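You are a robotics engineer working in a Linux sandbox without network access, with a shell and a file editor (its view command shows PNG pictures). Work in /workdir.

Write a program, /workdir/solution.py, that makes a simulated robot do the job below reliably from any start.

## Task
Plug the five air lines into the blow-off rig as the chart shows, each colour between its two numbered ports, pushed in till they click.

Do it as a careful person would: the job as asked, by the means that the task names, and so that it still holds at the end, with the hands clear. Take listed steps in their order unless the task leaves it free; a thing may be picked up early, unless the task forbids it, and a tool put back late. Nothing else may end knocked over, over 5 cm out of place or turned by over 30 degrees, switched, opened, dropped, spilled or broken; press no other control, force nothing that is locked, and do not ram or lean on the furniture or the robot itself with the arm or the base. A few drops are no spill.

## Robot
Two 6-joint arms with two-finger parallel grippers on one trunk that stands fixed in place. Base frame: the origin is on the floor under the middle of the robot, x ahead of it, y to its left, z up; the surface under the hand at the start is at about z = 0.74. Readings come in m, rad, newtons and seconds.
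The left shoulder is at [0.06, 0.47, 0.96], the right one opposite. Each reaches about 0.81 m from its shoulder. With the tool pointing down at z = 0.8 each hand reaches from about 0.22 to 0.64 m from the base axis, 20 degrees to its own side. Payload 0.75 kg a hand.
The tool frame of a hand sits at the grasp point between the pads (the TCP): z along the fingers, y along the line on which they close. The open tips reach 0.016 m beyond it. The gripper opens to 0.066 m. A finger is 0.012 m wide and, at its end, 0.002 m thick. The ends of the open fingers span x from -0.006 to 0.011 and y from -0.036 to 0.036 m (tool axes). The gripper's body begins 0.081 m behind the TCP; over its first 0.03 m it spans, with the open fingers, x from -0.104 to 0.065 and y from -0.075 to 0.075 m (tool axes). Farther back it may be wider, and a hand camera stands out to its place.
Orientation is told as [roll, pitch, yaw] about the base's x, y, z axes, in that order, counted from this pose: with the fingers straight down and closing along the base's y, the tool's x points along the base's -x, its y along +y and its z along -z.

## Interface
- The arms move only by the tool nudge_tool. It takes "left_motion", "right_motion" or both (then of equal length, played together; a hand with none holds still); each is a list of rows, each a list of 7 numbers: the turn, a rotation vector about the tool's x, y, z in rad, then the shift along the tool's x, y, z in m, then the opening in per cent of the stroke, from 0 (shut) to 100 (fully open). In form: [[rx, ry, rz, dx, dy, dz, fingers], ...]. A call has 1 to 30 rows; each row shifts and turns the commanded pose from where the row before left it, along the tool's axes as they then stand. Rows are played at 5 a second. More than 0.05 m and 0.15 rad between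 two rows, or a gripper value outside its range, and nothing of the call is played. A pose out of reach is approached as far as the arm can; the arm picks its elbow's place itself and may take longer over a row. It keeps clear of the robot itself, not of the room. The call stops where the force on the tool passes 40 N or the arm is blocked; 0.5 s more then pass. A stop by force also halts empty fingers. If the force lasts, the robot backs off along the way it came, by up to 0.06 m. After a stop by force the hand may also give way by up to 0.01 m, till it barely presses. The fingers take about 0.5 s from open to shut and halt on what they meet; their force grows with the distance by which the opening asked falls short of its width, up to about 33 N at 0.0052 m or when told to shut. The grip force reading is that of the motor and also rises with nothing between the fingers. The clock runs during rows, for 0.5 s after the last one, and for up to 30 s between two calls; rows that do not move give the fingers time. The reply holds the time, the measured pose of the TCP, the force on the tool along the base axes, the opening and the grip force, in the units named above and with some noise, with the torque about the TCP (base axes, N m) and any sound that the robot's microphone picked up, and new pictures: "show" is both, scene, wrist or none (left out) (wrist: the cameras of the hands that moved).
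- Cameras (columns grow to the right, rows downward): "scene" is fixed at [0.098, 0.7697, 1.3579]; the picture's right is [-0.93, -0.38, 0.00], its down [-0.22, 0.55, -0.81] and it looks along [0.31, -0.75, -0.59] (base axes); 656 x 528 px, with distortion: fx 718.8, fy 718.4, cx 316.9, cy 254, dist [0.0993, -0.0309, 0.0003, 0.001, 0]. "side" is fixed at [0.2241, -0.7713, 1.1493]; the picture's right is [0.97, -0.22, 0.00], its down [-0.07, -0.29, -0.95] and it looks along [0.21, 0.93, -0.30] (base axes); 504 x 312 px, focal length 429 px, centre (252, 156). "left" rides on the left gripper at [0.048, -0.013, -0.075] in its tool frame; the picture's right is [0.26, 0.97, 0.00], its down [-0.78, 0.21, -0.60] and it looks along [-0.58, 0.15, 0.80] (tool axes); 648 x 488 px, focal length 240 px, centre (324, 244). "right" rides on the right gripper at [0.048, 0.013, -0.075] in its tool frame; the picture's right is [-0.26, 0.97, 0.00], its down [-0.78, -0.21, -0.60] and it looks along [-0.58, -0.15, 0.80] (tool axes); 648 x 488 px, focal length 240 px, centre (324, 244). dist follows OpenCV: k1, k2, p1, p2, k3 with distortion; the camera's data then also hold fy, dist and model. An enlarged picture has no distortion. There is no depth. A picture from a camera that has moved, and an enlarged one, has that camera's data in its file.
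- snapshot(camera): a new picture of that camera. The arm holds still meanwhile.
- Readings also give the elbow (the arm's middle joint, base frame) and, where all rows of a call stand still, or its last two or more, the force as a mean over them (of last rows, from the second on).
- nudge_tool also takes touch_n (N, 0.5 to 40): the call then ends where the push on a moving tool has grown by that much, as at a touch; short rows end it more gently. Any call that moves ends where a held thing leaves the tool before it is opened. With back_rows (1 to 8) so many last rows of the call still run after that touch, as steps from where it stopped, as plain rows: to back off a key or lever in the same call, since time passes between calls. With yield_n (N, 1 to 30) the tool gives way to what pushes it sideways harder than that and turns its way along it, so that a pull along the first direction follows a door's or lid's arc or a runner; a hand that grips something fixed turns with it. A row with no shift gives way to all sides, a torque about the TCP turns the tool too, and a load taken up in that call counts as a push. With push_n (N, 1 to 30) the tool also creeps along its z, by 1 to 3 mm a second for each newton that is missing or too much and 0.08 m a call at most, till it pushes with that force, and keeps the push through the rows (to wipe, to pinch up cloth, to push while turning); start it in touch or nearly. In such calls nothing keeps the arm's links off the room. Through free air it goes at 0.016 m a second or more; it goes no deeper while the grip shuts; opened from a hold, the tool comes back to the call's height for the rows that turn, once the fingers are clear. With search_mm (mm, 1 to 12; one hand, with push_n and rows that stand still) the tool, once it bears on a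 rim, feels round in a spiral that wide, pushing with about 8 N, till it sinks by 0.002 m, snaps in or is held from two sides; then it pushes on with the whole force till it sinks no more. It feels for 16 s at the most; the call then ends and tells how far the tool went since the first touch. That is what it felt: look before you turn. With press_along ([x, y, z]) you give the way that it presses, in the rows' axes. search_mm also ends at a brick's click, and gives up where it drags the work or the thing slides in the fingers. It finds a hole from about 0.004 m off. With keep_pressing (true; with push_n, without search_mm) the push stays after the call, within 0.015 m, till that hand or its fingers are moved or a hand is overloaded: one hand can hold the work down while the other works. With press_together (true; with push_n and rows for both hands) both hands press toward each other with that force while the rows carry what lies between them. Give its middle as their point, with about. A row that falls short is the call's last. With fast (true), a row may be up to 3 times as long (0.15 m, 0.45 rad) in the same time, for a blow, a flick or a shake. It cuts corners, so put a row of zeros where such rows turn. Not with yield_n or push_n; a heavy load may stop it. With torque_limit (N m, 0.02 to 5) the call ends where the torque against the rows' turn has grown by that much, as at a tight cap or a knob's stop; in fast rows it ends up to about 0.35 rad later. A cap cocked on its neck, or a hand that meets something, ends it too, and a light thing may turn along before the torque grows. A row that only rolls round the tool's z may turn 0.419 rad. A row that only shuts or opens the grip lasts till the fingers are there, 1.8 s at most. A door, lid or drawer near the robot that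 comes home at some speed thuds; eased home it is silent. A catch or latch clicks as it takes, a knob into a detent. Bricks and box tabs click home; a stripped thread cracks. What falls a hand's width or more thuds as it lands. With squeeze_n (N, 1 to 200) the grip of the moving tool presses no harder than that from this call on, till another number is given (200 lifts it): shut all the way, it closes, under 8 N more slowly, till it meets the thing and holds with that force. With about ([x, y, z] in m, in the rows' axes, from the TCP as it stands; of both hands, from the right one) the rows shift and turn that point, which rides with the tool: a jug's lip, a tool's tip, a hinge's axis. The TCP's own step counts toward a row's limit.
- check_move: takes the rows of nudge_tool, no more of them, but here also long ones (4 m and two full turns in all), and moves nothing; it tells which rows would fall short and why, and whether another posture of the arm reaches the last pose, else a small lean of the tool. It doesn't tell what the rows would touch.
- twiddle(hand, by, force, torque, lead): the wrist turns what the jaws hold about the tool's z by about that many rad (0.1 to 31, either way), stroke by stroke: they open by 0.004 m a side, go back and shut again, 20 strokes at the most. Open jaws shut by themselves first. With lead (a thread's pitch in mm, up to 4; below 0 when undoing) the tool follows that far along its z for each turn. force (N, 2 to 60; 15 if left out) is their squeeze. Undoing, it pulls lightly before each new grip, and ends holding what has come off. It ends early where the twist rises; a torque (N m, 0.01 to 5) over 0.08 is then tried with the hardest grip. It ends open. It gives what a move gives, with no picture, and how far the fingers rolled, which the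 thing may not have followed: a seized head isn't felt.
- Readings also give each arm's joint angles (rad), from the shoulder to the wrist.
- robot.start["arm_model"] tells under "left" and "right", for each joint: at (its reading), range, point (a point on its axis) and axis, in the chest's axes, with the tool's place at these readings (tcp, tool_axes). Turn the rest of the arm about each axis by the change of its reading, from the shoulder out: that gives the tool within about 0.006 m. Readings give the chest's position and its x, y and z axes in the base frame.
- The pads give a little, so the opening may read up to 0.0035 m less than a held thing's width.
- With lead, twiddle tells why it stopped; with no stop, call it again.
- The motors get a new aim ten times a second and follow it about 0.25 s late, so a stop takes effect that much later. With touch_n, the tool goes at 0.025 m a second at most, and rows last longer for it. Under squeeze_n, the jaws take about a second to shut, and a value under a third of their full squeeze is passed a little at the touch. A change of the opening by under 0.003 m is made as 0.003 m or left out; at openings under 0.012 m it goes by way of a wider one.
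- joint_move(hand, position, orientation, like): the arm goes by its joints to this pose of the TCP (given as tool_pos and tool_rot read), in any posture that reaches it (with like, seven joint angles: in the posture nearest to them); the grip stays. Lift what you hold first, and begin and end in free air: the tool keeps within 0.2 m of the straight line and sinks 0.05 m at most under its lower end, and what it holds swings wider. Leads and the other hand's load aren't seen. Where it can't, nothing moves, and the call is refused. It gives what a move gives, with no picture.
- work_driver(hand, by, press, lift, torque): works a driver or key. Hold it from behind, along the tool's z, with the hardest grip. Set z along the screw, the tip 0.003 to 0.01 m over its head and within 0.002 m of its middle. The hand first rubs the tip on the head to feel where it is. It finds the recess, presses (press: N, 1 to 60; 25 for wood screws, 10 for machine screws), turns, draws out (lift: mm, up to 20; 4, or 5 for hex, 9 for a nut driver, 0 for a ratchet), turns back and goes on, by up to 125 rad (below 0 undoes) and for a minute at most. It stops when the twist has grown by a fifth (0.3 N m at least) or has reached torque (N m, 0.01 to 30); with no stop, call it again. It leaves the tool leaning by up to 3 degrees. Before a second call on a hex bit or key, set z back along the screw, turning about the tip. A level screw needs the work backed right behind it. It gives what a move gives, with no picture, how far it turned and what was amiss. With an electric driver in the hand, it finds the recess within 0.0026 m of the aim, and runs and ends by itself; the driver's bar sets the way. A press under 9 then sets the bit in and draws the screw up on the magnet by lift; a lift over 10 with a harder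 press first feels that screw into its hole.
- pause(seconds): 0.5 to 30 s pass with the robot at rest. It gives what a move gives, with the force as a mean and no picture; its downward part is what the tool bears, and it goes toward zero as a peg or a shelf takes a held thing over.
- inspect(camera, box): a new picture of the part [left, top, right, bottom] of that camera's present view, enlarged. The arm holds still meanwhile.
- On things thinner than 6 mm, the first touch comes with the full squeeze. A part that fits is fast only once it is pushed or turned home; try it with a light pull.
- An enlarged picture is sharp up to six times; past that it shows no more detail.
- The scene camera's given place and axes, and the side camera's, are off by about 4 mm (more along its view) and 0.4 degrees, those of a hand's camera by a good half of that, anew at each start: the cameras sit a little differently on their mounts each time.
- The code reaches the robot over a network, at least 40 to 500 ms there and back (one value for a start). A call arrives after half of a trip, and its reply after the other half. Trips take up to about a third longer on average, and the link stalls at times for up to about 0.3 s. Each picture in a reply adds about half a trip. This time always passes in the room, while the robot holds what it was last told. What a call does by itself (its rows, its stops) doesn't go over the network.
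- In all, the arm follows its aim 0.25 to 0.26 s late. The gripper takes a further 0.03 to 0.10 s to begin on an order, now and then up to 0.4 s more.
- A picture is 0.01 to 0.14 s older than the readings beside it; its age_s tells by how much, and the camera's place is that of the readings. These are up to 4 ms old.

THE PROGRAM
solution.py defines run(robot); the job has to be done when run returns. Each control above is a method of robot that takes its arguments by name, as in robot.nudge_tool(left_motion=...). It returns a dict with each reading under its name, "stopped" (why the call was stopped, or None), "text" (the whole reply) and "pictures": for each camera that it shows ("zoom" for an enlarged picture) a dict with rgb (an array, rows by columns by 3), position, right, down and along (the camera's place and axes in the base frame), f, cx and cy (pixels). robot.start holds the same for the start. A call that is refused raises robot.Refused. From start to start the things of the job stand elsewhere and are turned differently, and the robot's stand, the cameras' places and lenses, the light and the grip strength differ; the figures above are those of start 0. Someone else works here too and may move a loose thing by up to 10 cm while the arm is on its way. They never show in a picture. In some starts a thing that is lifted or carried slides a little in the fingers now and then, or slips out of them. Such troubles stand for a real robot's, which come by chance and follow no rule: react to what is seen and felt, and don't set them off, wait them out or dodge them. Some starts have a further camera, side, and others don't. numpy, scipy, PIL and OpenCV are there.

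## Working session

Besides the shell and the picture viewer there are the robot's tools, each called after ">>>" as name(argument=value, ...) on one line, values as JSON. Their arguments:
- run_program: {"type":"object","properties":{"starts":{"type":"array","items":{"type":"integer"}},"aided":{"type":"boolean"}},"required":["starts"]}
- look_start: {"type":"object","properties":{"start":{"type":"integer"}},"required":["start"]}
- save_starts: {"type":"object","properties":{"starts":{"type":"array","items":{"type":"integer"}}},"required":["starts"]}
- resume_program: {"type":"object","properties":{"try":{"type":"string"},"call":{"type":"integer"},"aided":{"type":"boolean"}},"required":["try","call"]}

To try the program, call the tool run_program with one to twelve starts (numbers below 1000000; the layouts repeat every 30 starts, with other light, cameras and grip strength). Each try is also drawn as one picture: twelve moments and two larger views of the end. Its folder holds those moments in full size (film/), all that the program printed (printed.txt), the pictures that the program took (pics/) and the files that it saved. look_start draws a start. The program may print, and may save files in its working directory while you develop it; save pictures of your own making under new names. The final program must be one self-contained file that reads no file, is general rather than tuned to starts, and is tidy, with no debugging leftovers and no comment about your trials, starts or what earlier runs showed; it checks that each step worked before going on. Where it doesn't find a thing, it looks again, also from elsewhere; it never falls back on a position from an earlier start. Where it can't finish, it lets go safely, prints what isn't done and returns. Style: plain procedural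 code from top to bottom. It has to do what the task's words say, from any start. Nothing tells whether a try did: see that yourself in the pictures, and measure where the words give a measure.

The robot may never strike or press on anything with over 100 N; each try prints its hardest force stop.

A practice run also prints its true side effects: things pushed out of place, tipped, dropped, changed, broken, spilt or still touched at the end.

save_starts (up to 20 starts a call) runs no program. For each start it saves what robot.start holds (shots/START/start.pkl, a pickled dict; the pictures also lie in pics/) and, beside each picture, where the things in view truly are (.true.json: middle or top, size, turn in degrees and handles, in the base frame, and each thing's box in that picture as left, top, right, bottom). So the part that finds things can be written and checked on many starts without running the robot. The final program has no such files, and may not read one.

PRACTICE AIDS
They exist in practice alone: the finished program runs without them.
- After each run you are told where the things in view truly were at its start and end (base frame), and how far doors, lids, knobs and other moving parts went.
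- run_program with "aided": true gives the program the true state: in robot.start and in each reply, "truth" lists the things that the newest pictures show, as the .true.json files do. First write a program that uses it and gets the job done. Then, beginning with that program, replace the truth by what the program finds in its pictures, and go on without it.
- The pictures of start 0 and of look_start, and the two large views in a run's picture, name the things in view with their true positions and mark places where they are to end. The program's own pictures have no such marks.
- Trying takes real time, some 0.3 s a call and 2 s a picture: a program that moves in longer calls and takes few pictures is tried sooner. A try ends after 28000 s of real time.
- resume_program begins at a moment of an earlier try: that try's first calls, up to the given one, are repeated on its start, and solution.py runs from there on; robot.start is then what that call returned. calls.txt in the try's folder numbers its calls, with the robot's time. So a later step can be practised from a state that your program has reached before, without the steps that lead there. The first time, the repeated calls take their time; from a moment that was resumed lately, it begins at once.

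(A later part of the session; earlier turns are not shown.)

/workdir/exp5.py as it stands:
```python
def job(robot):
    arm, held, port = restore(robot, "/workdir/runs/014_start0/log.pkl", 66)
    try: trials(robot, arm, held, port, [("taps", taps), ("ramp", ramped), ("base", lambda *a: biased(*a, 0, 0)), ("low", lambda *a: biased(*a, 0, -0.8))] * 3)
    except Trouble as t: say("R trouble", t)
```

```bash
cd /workdir; ls; ls src runs; wc -l src/*.py expush.py exp5.py; cat build.sh
```

```text
base.py
build.sh
cal.pkl
det.pkl
dev.py
exp1.py
exp2.py
exp3.py
exp4.py
exp5.py
exp_common.py
expush.py
fixed.pkl
flip.py
layouts.pkl
lib.py
mont.py
par.pkl
pics
plug.py
pushes.py
rig.py
runs
shots
solution.py
src
start0
t1.py
t10.py
t11.py
t12.py
t13.py
t14.py
t15.py
t16.py
t17.py
t18.py
t19.py
t2.py
t20.py
t21.py
t22.py
t23.py
t24.py
t25.py
t26.py
t27.py
t28.py
t29.py
t3.py
t30.py
t4.py
t5.py
t6.py
t7.py
t8.py
t9.py
v
views.pkl
runs:
003_start0
004_start0
004_start1
004_start2
004_start3
005_start0
006_start1
007_start1
008_start0
009_start0
010_start0
011_start0
012_start0
012_start10
012_start14
012_start15
013_start0
014_start0
014_start15
014_start18
014_start6
015_start0
016_start0
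017_start0
018_start0
019_start0
020_start0

src:
a_geom.py
b_arm.py
c_fit.py
d_rig.py
e_plug.py
f_find.py
g_reach.py
h_hand.py
m_main.py
trace.py
   97 src/a_geom.py
  196 src/b_arm.py
   94 src/c_fit.py
  118 src/d_rig.py
   69 src/e_plug.py
  149 src/f_find.py
  209 src/g_reach.py
  271 src/h_hand.py
   59 src/m_main.py
   41 src/trace.py
  111 expush.py
    4 exp5.py
 1418 total
#!/bin/bash
# build.sh tail-file : development build with tracing
cd /workdir; cat src/[a-p]_*.py "$@" src/trace.py > solution.py; python3 -c "import solution"
```

```bash
cd /workdir; cat src/a_geom.py src/b_arm.py
```

```text
"""Plug the five air lines into the blow-off rig.

All places are in the rig's frame: the origin is on the line through the ports, x runs into the
ports, y to the left and z up. The arms' readings are off by millimetres and degrees, so each
hand camera keeps measuring where it truly is against the rig's face.
"""
import functools

import cv2
import numpy as np
from scipy.spatial import cKDTree
from scipy.spatial.transform import Rotation

# The chart: which two ports each colour joins.
CHART = {"green": (2, 6), "blue": (1, 3), "yellow": (5, 9), "red": (4, 8), "black": (7, 10)}
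COLOUR = {port: colour for colour, ports in CHART.items() for port in ports}
MATE = {port: sum(CHART[colour]) - port for port, colour in COLOUR.items()}

# The rig's face (m).
PORT_Y = dict(enumerate((0.272, 0.232, 0.172, 0.132, 0.092,
                         0.032, -0.008, -0.070, -0.128, -0.272), 1))
NAME_PLATES = ((1, 2, 0.0365), (3, 5, 0.0561), (6, 7, 0.0361), (8, 9, 0.047), (10, 10, 0.0181))
BENCH = -0.0393
BENCH_IN_BASE = 0.74

# The cells of the map of the bench before the rig (m).
MAP_CELL = 0.002
MAP_X, MAP_Y = np.arange(-0.3, 0.02, MAP_CELL), np.arange(-0.46, 0.46, MAP_CELL)

# A plug, along its axis from the joint between the coloured and the brass hexagon (m).
PLUG_TIP, PLUG_FRONT, PLUG_BACK, PLUG_BOOT = 0.0258, 0.0116, -0.0155, -0.0225
PLUG_CORNER, PLUG_FLAT, NIPPLE = 0.00808, 0.007, 0.0029
# How deep the tip is once it has clicked, and where along a plug the fingers' heel goes (m).
HOME_DEPTH, GRIP_AT = 0.014, -0.0065
# The leans of the fingers with which a plug goes into a port (degrees).
TILTS = (15, 20, 25, 30)

# The hand: the rear corner of a fingertip in the tool's frame (m), and the opening that just
# takes a plug (per cent).
FINGER_HEEL = np.array([0.008, 0.0, 0.016])
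AJAR = 33
JOINTS = [0, 1, 3, 4, 5, 6]
EASY_JOINTS = np.array([0.7, 0.6, 1.4, 0.0, 1.0, 0.7])
# How far a joint's aim leads it while it turns up or down (rad).
LEAD_UP = np.array([0.003, 0.007, 0.009, 0.004, 0.001, 0.004])
LEAD_DOWN = np.array([-0.003, -0.026, -0.005, -0.004, -0.005, -0.004])
# The joints' stiffness (N m per rad).
STIFFNESS = np.array([150.0, 215.0, 470.0, 56.0, 130.0, 30.0])
FINGERS_DOWN = np.diag([-1.0, 1.0, -1.0])
X, Y, Z = np.eye(3)


class Trouble(Exception):
    """A step did not work."""


# ---------------------------------------------------------------- poses

def pose(position=(0, 0, 0), turn=np.eye(3)):
    matrix = np.eye(4)
    matrix[:3, :3], matrix[:3, 3] = turn, position
    return matrix


def euler(axes, angles):
    return Rotation.from_euler(axes, angles, degrees=True).as_matrix()


def inverse(a):
    return pose(-a[:3, :3].T @ a[:3, 3], a[:3, :3].T)


def placed(a, points):
    return np.asarray(points) @ a[:3, :3].T + a[:3, 3]


def shifted(a, shift):
    return pose(a[:3, 3] + shift, a[:3, :3])


def moved(a, change):
    """The pose after a shift and a turn about its own origin, both along the outer axes."""
    return pose(a[:3, 3] + change[:3], cv2.Rodrigues(np.array(change[3:], float))[0] @ a[:3, :3])


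def change_to(a, b):
    return np.r_[b[:3, 3] - a[:3, 3], Rotation.from_matrix(b[:3, :3] @ a[:3, :3].T).as_rotvec()]


def hand_pose(position, tilt, yaw=0.0, roll=0.0):
    """Fingers leaning forward by tilt, rolled about the forward line, then turned (degrees)."""
    return pose(position, euler("yxz", [-tilt, roll, yaw]) @ FINGERS_DOWN)


def unit(vectors):
    return vectors / (np.linalg.norm(vectors, axis=-1, keepdims=True) + 1e-12)


# ---------------------------------------------------------------- the arms

def read_pose(reply, hand):
    turn = Rotation.from_euler("xyz", reply[hand + "_tool_rot"]).as_matrix()
    return pose(reply[hand + "_tool_pos"], turn @ FINGERS_DOWN)


def camera_pose(picture):
    axes = np.array([picture["right"], picture["down"], picture["along"]]).T
    return pose(picture["position"], Rotation.from_matrix(axes).as_matrix())


def new_arm(start, hand):
    """All that is kept about one arm. Its errors are a shift of its base, five terms for each
    joint (see joint_terms) and the camera's seat."""
    model, chest = start["arm_model"][hand], np.array(start["chest position"])
    spread = np.r_[[0.008] * 3, 0.02, 0.015, 0.015, 0.035, 0.03, 0.035, [0.012] * 6,
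                   [0.003] * 12, [0.001, 0.001, 0.001, 0.003, 0.003, 0.003],
                   [0.002] * 3, [0.005] * 3]
    at = np.array(model["at"])[JOINTS]
    return {"hand": hand, "side": 1 if hand == "left" else -1, "at": at,
            "range": np.array(model["range"])[JOINTS],
            "points": np.array(model["point"])[JOINTS] + chest,
            "axes": unit(np.array(model["axis"])[JOINTS]),
            "tool": pose(model["tcp"] + chest,
                         Rotation.from_matrix(np.array(model["tool_axes"]).T).as_matrix()),
            "seat": inverse(read_pose(start, hand)) @ camera_pose(start["pictures"][hand]),
            "errors": np.zeros(len(spread)), "doubt": np.diag(spread ** 2), "play": spread[27:33],
            "base": np.eye(4), "joints": at, "aim": at, "measured_at": at,
            "lens": start["pictures"][hand], "grip": 100.0, "reply": start}


def forward(arm, joints):
    """The tool's pose in the base frame, and how it changes with each joint."""
    turns = Rotation.from_rotvec(arm["axes"] * (joints - arm["at"])[:, None]).as_matrix()
    link, points, axes = np.eye(4), [], []
    for turn, point, axis in zip(turns, arm["points"], arm["axes"]):
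        points.append(placed(link, point))
        axes.append(link[:3, :3] @ axis)
        link = link @ pose(point - turn @ point, turn)
    tool = link @ arm["tool"]
    return tool, np.r_[np.cross(axes, tool[:3, 3] - np.array(points)).T, np.array(axes).T]


def backward(arm, tool, joints):
    """The joints near the given ones that put the tool at a pose in the base frame, or None."""
    for _ in range(40):
        now, rates = forward(arm, joints)
        miss = change_to(now, tool)
        if np.abs(miss).max() < 2e-6:
            return joints
        step = np.linalg.solve(rates.T @ rates + 1e-6 * np.eye(6), rates.T @ miss)
        joints = np.clip(joints + step * min(1, 0.3 / np.abs(step).max()), *arm["range"].T)
    return None


def joint_terms(arm, joints):
    """Each joint's error is an offset, a slope, a ripple and the play in its gears."""
    angle = joints - arm["at"]
    return np.hstack([np.diag(term) for term in
                      (np.ones(6), angle, np.sin(3 * angle), np.cos(3 * angle), np.ones(6))])


def true_tool(arm, joints=None):
    joints = arm["joints"] if joints is None else joints
    tool = forward(arm, joints + joint_terms(arm, joints) @ arm["errors"][3:33])[0]
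    return shifted(arm["base"] @ tool, arm["errors"][:3])


def true_seat(arm):
    return moved(arm["seat"], arm["errors"][33:])


def joints_for(arm, tool, near=None):
    """The readings at which the tool truly has this pose, or None if it is out of reach."""
    near = arm["joints"] if near is None else near
    target = inverse(arm["base"]) @ shifted(tool, -arm["errors"][:3])
    true = backward(arm, target, near)
    if true is None:
        return None
    joints = true - joint_terms(arm, true) @ arm["errors"][3:33]
    return true - joint_terms(arm, joints) @ arm["errors"][3:33]


def expected_camera(arm):
    """Where the hand camera should be, and how that depends on the arm's errors."""
    joints = arm["joints"]
    kept = np.exp(-np.abs(joints - arm["measured_at"]) / 0.2)
    fading = np.r_[np.ones(27), kept, np.ones(6)]
    arm["errors"] = arm["errors"] * fading
    arm["doubt"] = arm["doubt"] * np.outer(fading, fading)
    arm["doubt"][27:33, 27:33] += np.diag((1 - kept ** 2) * arm["play"] ** 2)
    arm["measured_at"] = joints
    tool = true_tool(arm)
    camera = tool @ true_seat(arm)
    rates = np.kron(np.eye(2), arm["base"][:3, :3]) @ forward(arm, joints)[1]
    rates[:3] += np.cross(rates[3:].T, camera[:3, 3] - tool[:3, 3]).T
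    return camera, np.hstack([np.eye(6)[:, :3], rates @ joint_terms(arm, joints),
                              np.kron(np.eye(2), tool[:3, :3])])


def learn(arm, rates, expected_doubt, change, doubt):
    """A Kalman step on the arm's errors, after a fit has changed a pose and narrowed its doubt."""
    gain = arm["doubt"] @ rates.T @ np.linalg.inv(expected_doubt)
    arm["errors"] = arm["errors"] + gain @ change
    arm["doubt"] = arm["doubt"] - gain @ (expected_doubt - doubt) @ gain.T


def take_readings(arm, reply, loaded=False):
    hand = arm["hand"]
    read = np.array(reply[hand + "_joint angles"])[JOINTS]
    fine = backward(arm, read_pose(reply, hand), read)
    arm["joints"] = read if fine is None or np.abs(fine - read).max() > 0.01 else fine
    arm["reply"] = reply
    if not loaded:
        arm["aim"] = np.clip(arm["aim"], arm["joints"] + LEAD_DOWN - 0.005,
                             arm["joints"] + LEAD_UP + 0.005)


def send(robot, arm, aims, grip=None, rest=1, loaded=False, **options):
    """Play aims (poses in the base frame), one row each. Tells whether all were played."""
    arm["grip"] = arm["grip"] if grip is None else float(np.clip(grip, 0, 100))
    last, rows = forward(arm, arm["aim"])[0], []
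    for aim in aims:
        step = inverse(last) @ aim
        turn = Rotation.from_matrix(step[:3, :3]).as_rotvec()
        rows.append([*np.round(turn, 5).tolist(), *step[:3, 3].tolist(), arm["grip"]])
        last = aim
        joints = backward(arm, aim, arm["aim"])
        arm["aim"] = arm["aim"] if joints is None else joints
    rows += [[0, 0, 0, 0, 0, 0, arm["grip"]]] * rest
    for first in range(0, len(rows), 30):
        reply = robot.nudge_tool(**{arm["hand"] + "_motion": rows[first:first + 30]}, **options)
        if reply["stopped"]:
            break
    take_readings(arm, reply, loaded)
    if reply["stopped"] and "now the measured one" in reply["stopped"]:
        arm["aim"] = arm["joints"]
    trace("send", arm, rows=len(rows), stopped=reply["stopped"])
    return not reply["stopped"]


def line_between(a, b, stride):
    change = change_to(a, b)
    count = max(np.linalg.norm(change[:3]) / stride, np.linalg.norm(change[3:]) / 0.1, 1)
    return [moved(a, change * part) for part in np.linspace(0, 1, int(np.ceil(count)) + 1)[1:]]


def leading(arm, joints, way):
    """The aim that leads the joints for a move of the tool (shift and turn, base frame)."""
    share = np.clip(0.5 + np.linalg.solve(forward(arm, joints)[1], way) / 0.02, 0, 1)
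    return joints + LEAD_DOWN + (LEAD_UP - LEAD_DOWN) * share


def straight(arm, direction):
    return np.r_[arm["base"][:3, :3].T @ direction * 0.02, 0, 0, 0]


def travel(robot, arm, tools, grip=None, stride=0.025, onward=None):
    """Go through true poses in straight lines. The last aim leads the joints for the way that the
    hand goes next (onward) or else the way that it came."""
    joints, way = arm["joints"], [forward(arm, arm["aim"])[0]]
    for index, tool in enumerate(tools):
        before, joints = joints, joints_for(arm, tool, joints)
        if joints is None:
            raise Trouble("out of reach")
        aim = joints
        if index == len(tools) - 1:
            came = change_to(forward(arm, before)[0], forward(arm, joints)[0])
            aim = leading(arm, joints, came if onward is None else straight(arm, onward))
        way += line_between(way[-1], forward(arm, aim)[0], stride)
    return send(robot, arm, way[1:], grip)


def slide(robot, arm, shift, stride=0.01, **options):
    """Shift the aim without turning it."""
    aim = forward(arm, arm["aim"])[0]
    end = shifted(aim, arm["base"][:3, :3].T @ shift)
    return send(robot, arm, line_between(aim, end, stride), **options)


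def glide(robot, arm, point, goal, steps):
    """Bring a point of the tool to a goal in steps, each making up for what the last one missed."""
    start = placed(true_tool(arm), point)
    for part in np.linspace(0, 1, steps + 1)[1:]:
        target = start + (goal - start) * part
        if not slide(robot, arm, target - placed(true_tool(arm), point)):
            return False
    return True


def set_grip(robot, arm, grip):
    send(robot, arm, [], grip, rest=3)
    return arm["reply"][arm["hand"] + "_grip_width"]
```

```bash
cd /workdir; cat src/h_hand.py
```

```text
# ---------------------------------------------------------------- looking about

def snapshot(robot, arm):
    return robot.snapshot(camera=arm["hand"])["pictures"][arm["hand"]]


def across(arm, distance):
    """The y that lies so far to the arm's side of the robot's middle."""
    return arm["base"][1, 3] + arm["side"] * distance


def fly(robot, arm, tool):
    """Go to a pose with the hand empty and open: up and back, across, and down."""
    here = true_tool(arm)
    way = [tool]
    if np.linalg.norm((here - tool)[:2, 3]) > 0.03:
        way = [shifted(end, [min(-0.04 - end[0, 3], 0), 0, max(0.05 - end[2, 3], 0)])
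               for end in (here, tool)] + way
    if not travel(robot, arm, way, 100, 0.04):
        raise Trouble("the %s hand was stopped on its way" % arm["hand"])


def lookout(arm, distance=0.3, x=-0.155, z=0.2):
    return hand_pose([x, across(arm, distance), z], 10, -10 * arm["side"])


def calibrate(robot, arm):
    """Learn an arm's errors by looking at the rig from several poses."""
    views = ((-0.12, 0.10, 0.05, 33, 0, -8), (-0.08, 0.03, 0.04, 25, -10, -15),
             (-0.12, 0.16, 0.06, 15, 20, 0), (-0.08, 0.24, 0.04, 22, -15, 0))
    seen, fingers = 0, False
    for x, y, z, tilt, yaw, roll in views * 2:
        view = hand_pose([x, across(arm, y), z], tilt, arm["side"] * yaw, arm["side"] * roll)
        travel(robot, arm, [view], 100, 0.04)
        picture = snapshot(robot, arm)
        fingers = fingers or locate_fingers(arm, picture)
        seen += locate_camera(arm, picture, search=seen < 2)[1]
        if seen == len(views):
            return
    raise Trouble("the %s hand does not see the rig" % arm["hand"])


def survey(robot, arms, done):
    """Look over the bench, from more places while a plug is missing. The first arm may be anywhere,
    the second is at its lookout, where both end. Gives each open port's plug and each colour's
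    cells on the map."""
    first, second = arms
    colours = [colour for colour, ports in CHART.items() if not done.issuperset(ports)]
    rounds = (((first, 0.06, -0.155, 0.2), (first, 0.3, -0.155, 0.2), (second, 0.3, -0.155, 0.2)),
              ((second, 0.06, -0.13, 0.11), (second, 0.2, -0.13, 0.11)),
              ((first, 0.06, -0.13, 0.11), (first, 0.2, -0.13, 0.11)),
              ((second, 0.06, -0.25, 0.2), (second, 0.36, -0.2, 0.2)),
              ((first, 0.06, -0.25, 0.2), (first, 0.36, -0.2, 0.2)))
    plugs, painted = [], np.zeros((len(MAP_X), len(MAP_Y), len(CHART) + 1), bool)
    for views in rounds:
        for arm, *place in views:
            go_to(robot, arm, lookout(arm, *place))
            picture = snapshot(robot, arm)
            camera = locate_camera(arm, picture)[0]
            shades = paints(picture, camera, true_seat(arm))
            found = find_plugs(picture, camera, shades, colours)
            trace("survey", arm, picture, camera=camera, found=found, truth=TRUTH[-1])
            plugs = distinct(plugs + found)
            painted |= on_bench(picture, camera, shades, BENCH + 0.004) > 0.6
        go_to(robot, arm, lookout(arm))
        if all(sum(plug["colour"] == colour and plug["score"] > 0.36 for plug in plugs)
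               >= len(set(CHART[colour]) - done) for colour in colours):
            break
        say("look again", [(p["colour"], round(p["score"], 2)) for p in plugs])
    cells = np.dstack(np.meshgrid(MAP_X, MAP_Y, indexing="ij"))
    return share_out(plugs, done), {colour: cells[painted[..., index]] for index, colour in enumerate(CHART)}


def go_to(robot, arm, tool):
    if np.linalg.norm((true_tool(arm) - tool)[:3, 3]) > 0.02:
        fly(robot, arm, tool)


# ---------------------------------------------------------------- handling one plug

def plug_box(plug):
    return placed(plug, [[x, y, z] for x in (-0.028, 0.03) for y in (-0.012, 0.012) for z in (-0.01, 0.01)])


def port_box(port):
    return np.array([[0, PORT_Y[port] + y, z] for y in (-0.03, 0.03) for z in (-0.04, 0.035)])


def look_at_held(robot, arm, held, port=None):
    """Measure how the plug sits in the hand and, before a port, where the hand is."""
    points = plug_box(true_tool(arm) @ held)
    if port:
        points = np.r_[points, port_box(port)]
    picture = close_look(robot, arm, true_tool(arm) @ true_seat(arm), points)
    if port:
        locate_camera(arm, picture)
    image, doubt = channels(picture), spread_of(0.004, 0.001, 0.004, 0.02, 0.15, 0.2)
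    fits = []
    for slip in (0, 0.003, -0.003, 0.006, -0.006):
        fits.append(fit_plug(picture, image, true_seat(arm), held @ pose(X * slip), held, doubt,
                             (2.5, 2, 1.5, 1, 0.7, 0.5, 0.4)))
        if fits[-1][1] > 0.58:
            break
    new, score = max(fits, key=lambda fit: fit[1])
    trace("held", arm, picture, camera=true_seat(arm), plug=new, score=score, before=held, port=port, truth=TRUTH[-1])
    say(" held", round(score, 2), mm(change_to(held, new)[:3]), deg(change_to(held, new)[3:]), [(int(e["count"]), round(float(e["share"]), 2), mm(e["change"][:3])) for e in LOG[-2:-1] if e["tag"] == "rig"], "tip", mm(placed(true_tool(arm) @ new, X * PLUG_TIP) - [0, PORT_Y.get(port, 0), 0]), deg((true_tool(arm) @ new)[1:3, 0]))
    if score < 0.3:
        raise Trouble("the plug sits badly in the hand")
    return new


def behind(tool, back, up):
    """A pose drawn back along the hand's forward line and raised."""
    return shifted(tool, back * np.cross(Z, tool[:3, 1]) + up * Z)


def lower(robot, arm, tool):
    """Bring the fingertips down to where this pose has them."""
    goal = placed(tool, FINGER_HEEL)
    for steps in (3, 1, 1):
        glide(robot, arm, FINGER_HEEL, goal, steps)
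        if np.linalg.norm(placed(true_tool(arm), FINGER_HEEL) - goal) < 0.002:
            break


def pick(robot, arm, colour, plug, tilt, skew):
    """Take a lying plug by its coloured hexagon. The fingers come shut and open just over it, which
    parts the hoses that lie there, and they draw it back before they lift it. Gives its pose in
    the hand."""
    fly(robot, arm, behind(grasp_pose(plug, tilt, skew), 0.03, 0.055))
    picture = snapshot(robot, arm)
    camera = locate_camera(arm, picture)[0]
    found = find_plugs(picture, camera, paints(picture, camera, true_seat(arm)), [colour], plug)
    trace("lying", arm, picture, camera=camera, found=found, colour=colour, before=plug, truth=TRUTH[-1])
    found = [one for one in found if np.linalg.norm((one["pose"] - plug)[:2, 3]) < 0.015
             and one["pose"][:3, 0] @ plug[:3, 0] > 0.9]
    if not found:
        raise Trouble("the plug is not where it was seen")
    say(" lying", round(found[0]["score"], 2), mm(change_to(plug, found[0]["pose"])[:3]), deg(change_to(plug, found[0]["pose"])[3:]))
    plug = found[0]["pose"]
    grasp = grasp_pose(plug, tilt, skew)
    set_grip(robot, arm, 8)
    travel(robot, arm, [behind(grasp, 0.012, 0.028), behind(grasp, 0, 0.02)], stride=0.015, onward=-Z)
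    glide(robot, arm, FINGER_HEEL, placed(grasp, FINGER_HEEL) + 0.0175 * Z, 1)
    say(" over", mm(change_to(grasp, true_tool(arm))[:3]))
    set_grip(robot, arm, AJAR + abs(skew) / 4)
    lower(robot, arm, grasp)
    say(" at grasp", mm(change_to(grasp, true_tool(arm))[:3]), deg(change_to(grasp, true_tool(arm))[3:]), arm["reply"][arm["hand"] + "_wrist_force"])
    held = inverse(true_tool(arm)) @ lying(*plug[:2, 3], heading(plug) + skew) if skew else inverse(true_tool(arm)) @ plug
    held[1, 3] = 0
    width = set_grip(robot, arm, 0)
    say(" width", width, arm["reply"][arm["hand"] + "_grip_force"])
    if not 0.0105 < width < 0.0175:
        trace("missed", arm, snapshot(robot, arm))
        raise Trouble("the fingers missed the plug")
    back = shifted(behind(true_tool(arm), 0.025, 0.008), X * min(-0.05 - plug[0, 3], 0))
    if not travel(robot, arm, [back, shifted(back, 0.05 * Z)]):
        raise Trouble("the plug slipped while it was lifted")
    return look_at_held(robot, arm, held)


def ease_off(robot, arm, onward=np.zeros(3)):
    """Take the load off the joints, and lead them for the way that the hand goes next."""
    easy = leading(arm, arm["joints"], straight(arm, onward))
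    send(robot, arm, line_between(forward(arm, arm["aim"])[0], forward(arm, easy)[0], 0.015))


def let_go(robot, arm):
    """Open the fingers a little and draw them out along their length."""
    ease_off(robot, arm)
    set_grip(robot, arm, AJAR + 5)
    tool = true_tool(arm)
    travel(robot, arm, [shifted(tool, -0.02 * tool[:3, 2]), shifted(tool, 0.03 * Z - 0.03 * tool[:3, 2])])


def lay_down(robot, arm, held, spot):
    tool = carrying_pose(held, spot)
    tool = shifted(tool, Z * max(BENCH + 0.001 - placed(tool, FINGER_HEEL)[2], 0.001))
    if not travel(robot, arm, [shifted(tool, 0.055 * Z), shifted(tool, 0.015 * Z)]):
        raise Trouble("the plug slipped while it was carried")
    lower(robot, arm, tool)
    let_go(robot, arm)


def tip_offset(arm, held, port):
    """Where the plug's tip is from the middle of the port's mouth."""
    return placed(true_tool(arm) @ held, X * PLUG_TIP) - [0, PORT_Y[port], 0]


def line_up(robot, arm, held, port):
    """Bring the tip just before the port, looking on the way. Gives the plug's pose in the hand."""
    cost, roll = best_roll(arm, held, port)
    if not np.isfinite(cost):
        raise Trouble("the port is out of reach as the plug sits")
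    way = [shifted(carrying_pose(held, in_port(port, -0.05, roll)), 0.025 * Z),
           carrying_pose(held, in_port(port, -0.022, roll))]
    if not travel(robot, arm, way, onward=X):
        raise Trouble("the plug slipped while it was carried")
    say(" roll", roll, round(cost, 2), np.round(arm["joints"], 2).tolist())
    for depth, steps in ((-0.01, 2), (-0.003, 2)):
        held = look_at_held(robot, arm, held, port)
        if not glide(robot, arm, placed(held, X * PLUG_TIP), np.array([depth, PORT_Y[port], 0]), steps):
            raise Trouble("the plug slipped before the port")
    return look_at_held(robot, arm, held, port)


def nudge(robot, arm, shift, force):
    """Change the aim by what the soft joints need for a shift and a force along the rig's axes."""
    turn, rates = arm["base"][:3, :3].T, forward(arm, arm["joints"])[1]
    change = np.linalg.solve(rates, np.r_[turn @ shift, 0, 0, 0]) + rates[:3].T @ turn @ force / STIFFNESS
    way = line_between(forward(arm, arm["aim"])[0], forward(arm, arm["aim"] + change)[0], 0.04)
    return send(robot, arm, way, rest=2, loaded=True)


def push_home(robot, arm, held, port):
    """Push the plug straight in, a little harder each time. Tells whether it clicked."""
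    show(arm, held, port, "start")
    for depth in (0.001, 0.004):
        miss = X * depth - tip_offset(arm, held, port)
        slide(robot, arm, miss * [1, 0.7, 0.7], loaded=True, rest=2)
        show(arm, held, port, "in")
    friction, push = np.array(arm["reply"][arm["hand"] + "_wrist_force"]), 0
    while push < 34:
        # Where the joints' friction would end a slow push by the force stop, the rest comes at once.
        step = 2.5 if np.linalg.norm(friction - (push + 8) * X) < 37 else max(22 - push, 2.5)
        aside = tip_offset(arm, held, port) * [0, 1, 1]
        moving = nudge(robot, arm, min(0.0003 * step, 0.003) * X - 0.7 * aside, step * X - 800 * aside)
        push += step
        show(arm, held, port, push)
        if "snap" in arm["reply"]["text"]:
            return True
        depth = tip_offset(arm, held, port)[0]
        if not moving or depth > HOME_DEPTH + 0.004 or push >= 10 and depth < 0.004:
            break
    return False


def draw_out(robot, arm, held, port):
    """Draw a plug that has not clicked straight back out of its port."""
    ease_off(robot, arm)
    for _ in range(10):
        offset = tip_offset(arm, held, port)
        show(arm, held, port, "out")
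        if offset[0] < -0.008:
            break
        nudge(robot, arm, -0.004 * X - 0.7 * offset * [0, 1, 1], -1.5 * X)
    ease_off(robot, arm)


def plug_in(robot, arm, held, port):
    for _ in range(2):
        held = line_up(robot, arm, held, port)
        if push_home(robot, arm, held, port):
            return let_go(robot, arm)
        say("NOCLICK", port)
        draw_out(robot, arm, held, port)
        held = look_at_held(robot, arm, held, port)
    raise Trouble("the plug did not click")


def empty_hand(robot, arm):
    """After a mishap, put down on the bench whatever the hand still holds, and rise."""
    tool = true_tool(arm)
    if arm["grip"] == 0 and arm["reply"][arm["hand"] + "_grip_width"] > 0.002:
        height = placed(tool, FINGER_HEEL)[2] - BENCH
        if height > 0.02:
            back = shifted(tool, X * min(-0.1 - tool[0, 3], 0))
            travel(robot, arm, [back, shifted(back, Z * (0.01 - height))])
    let_go(robot, arm)
```

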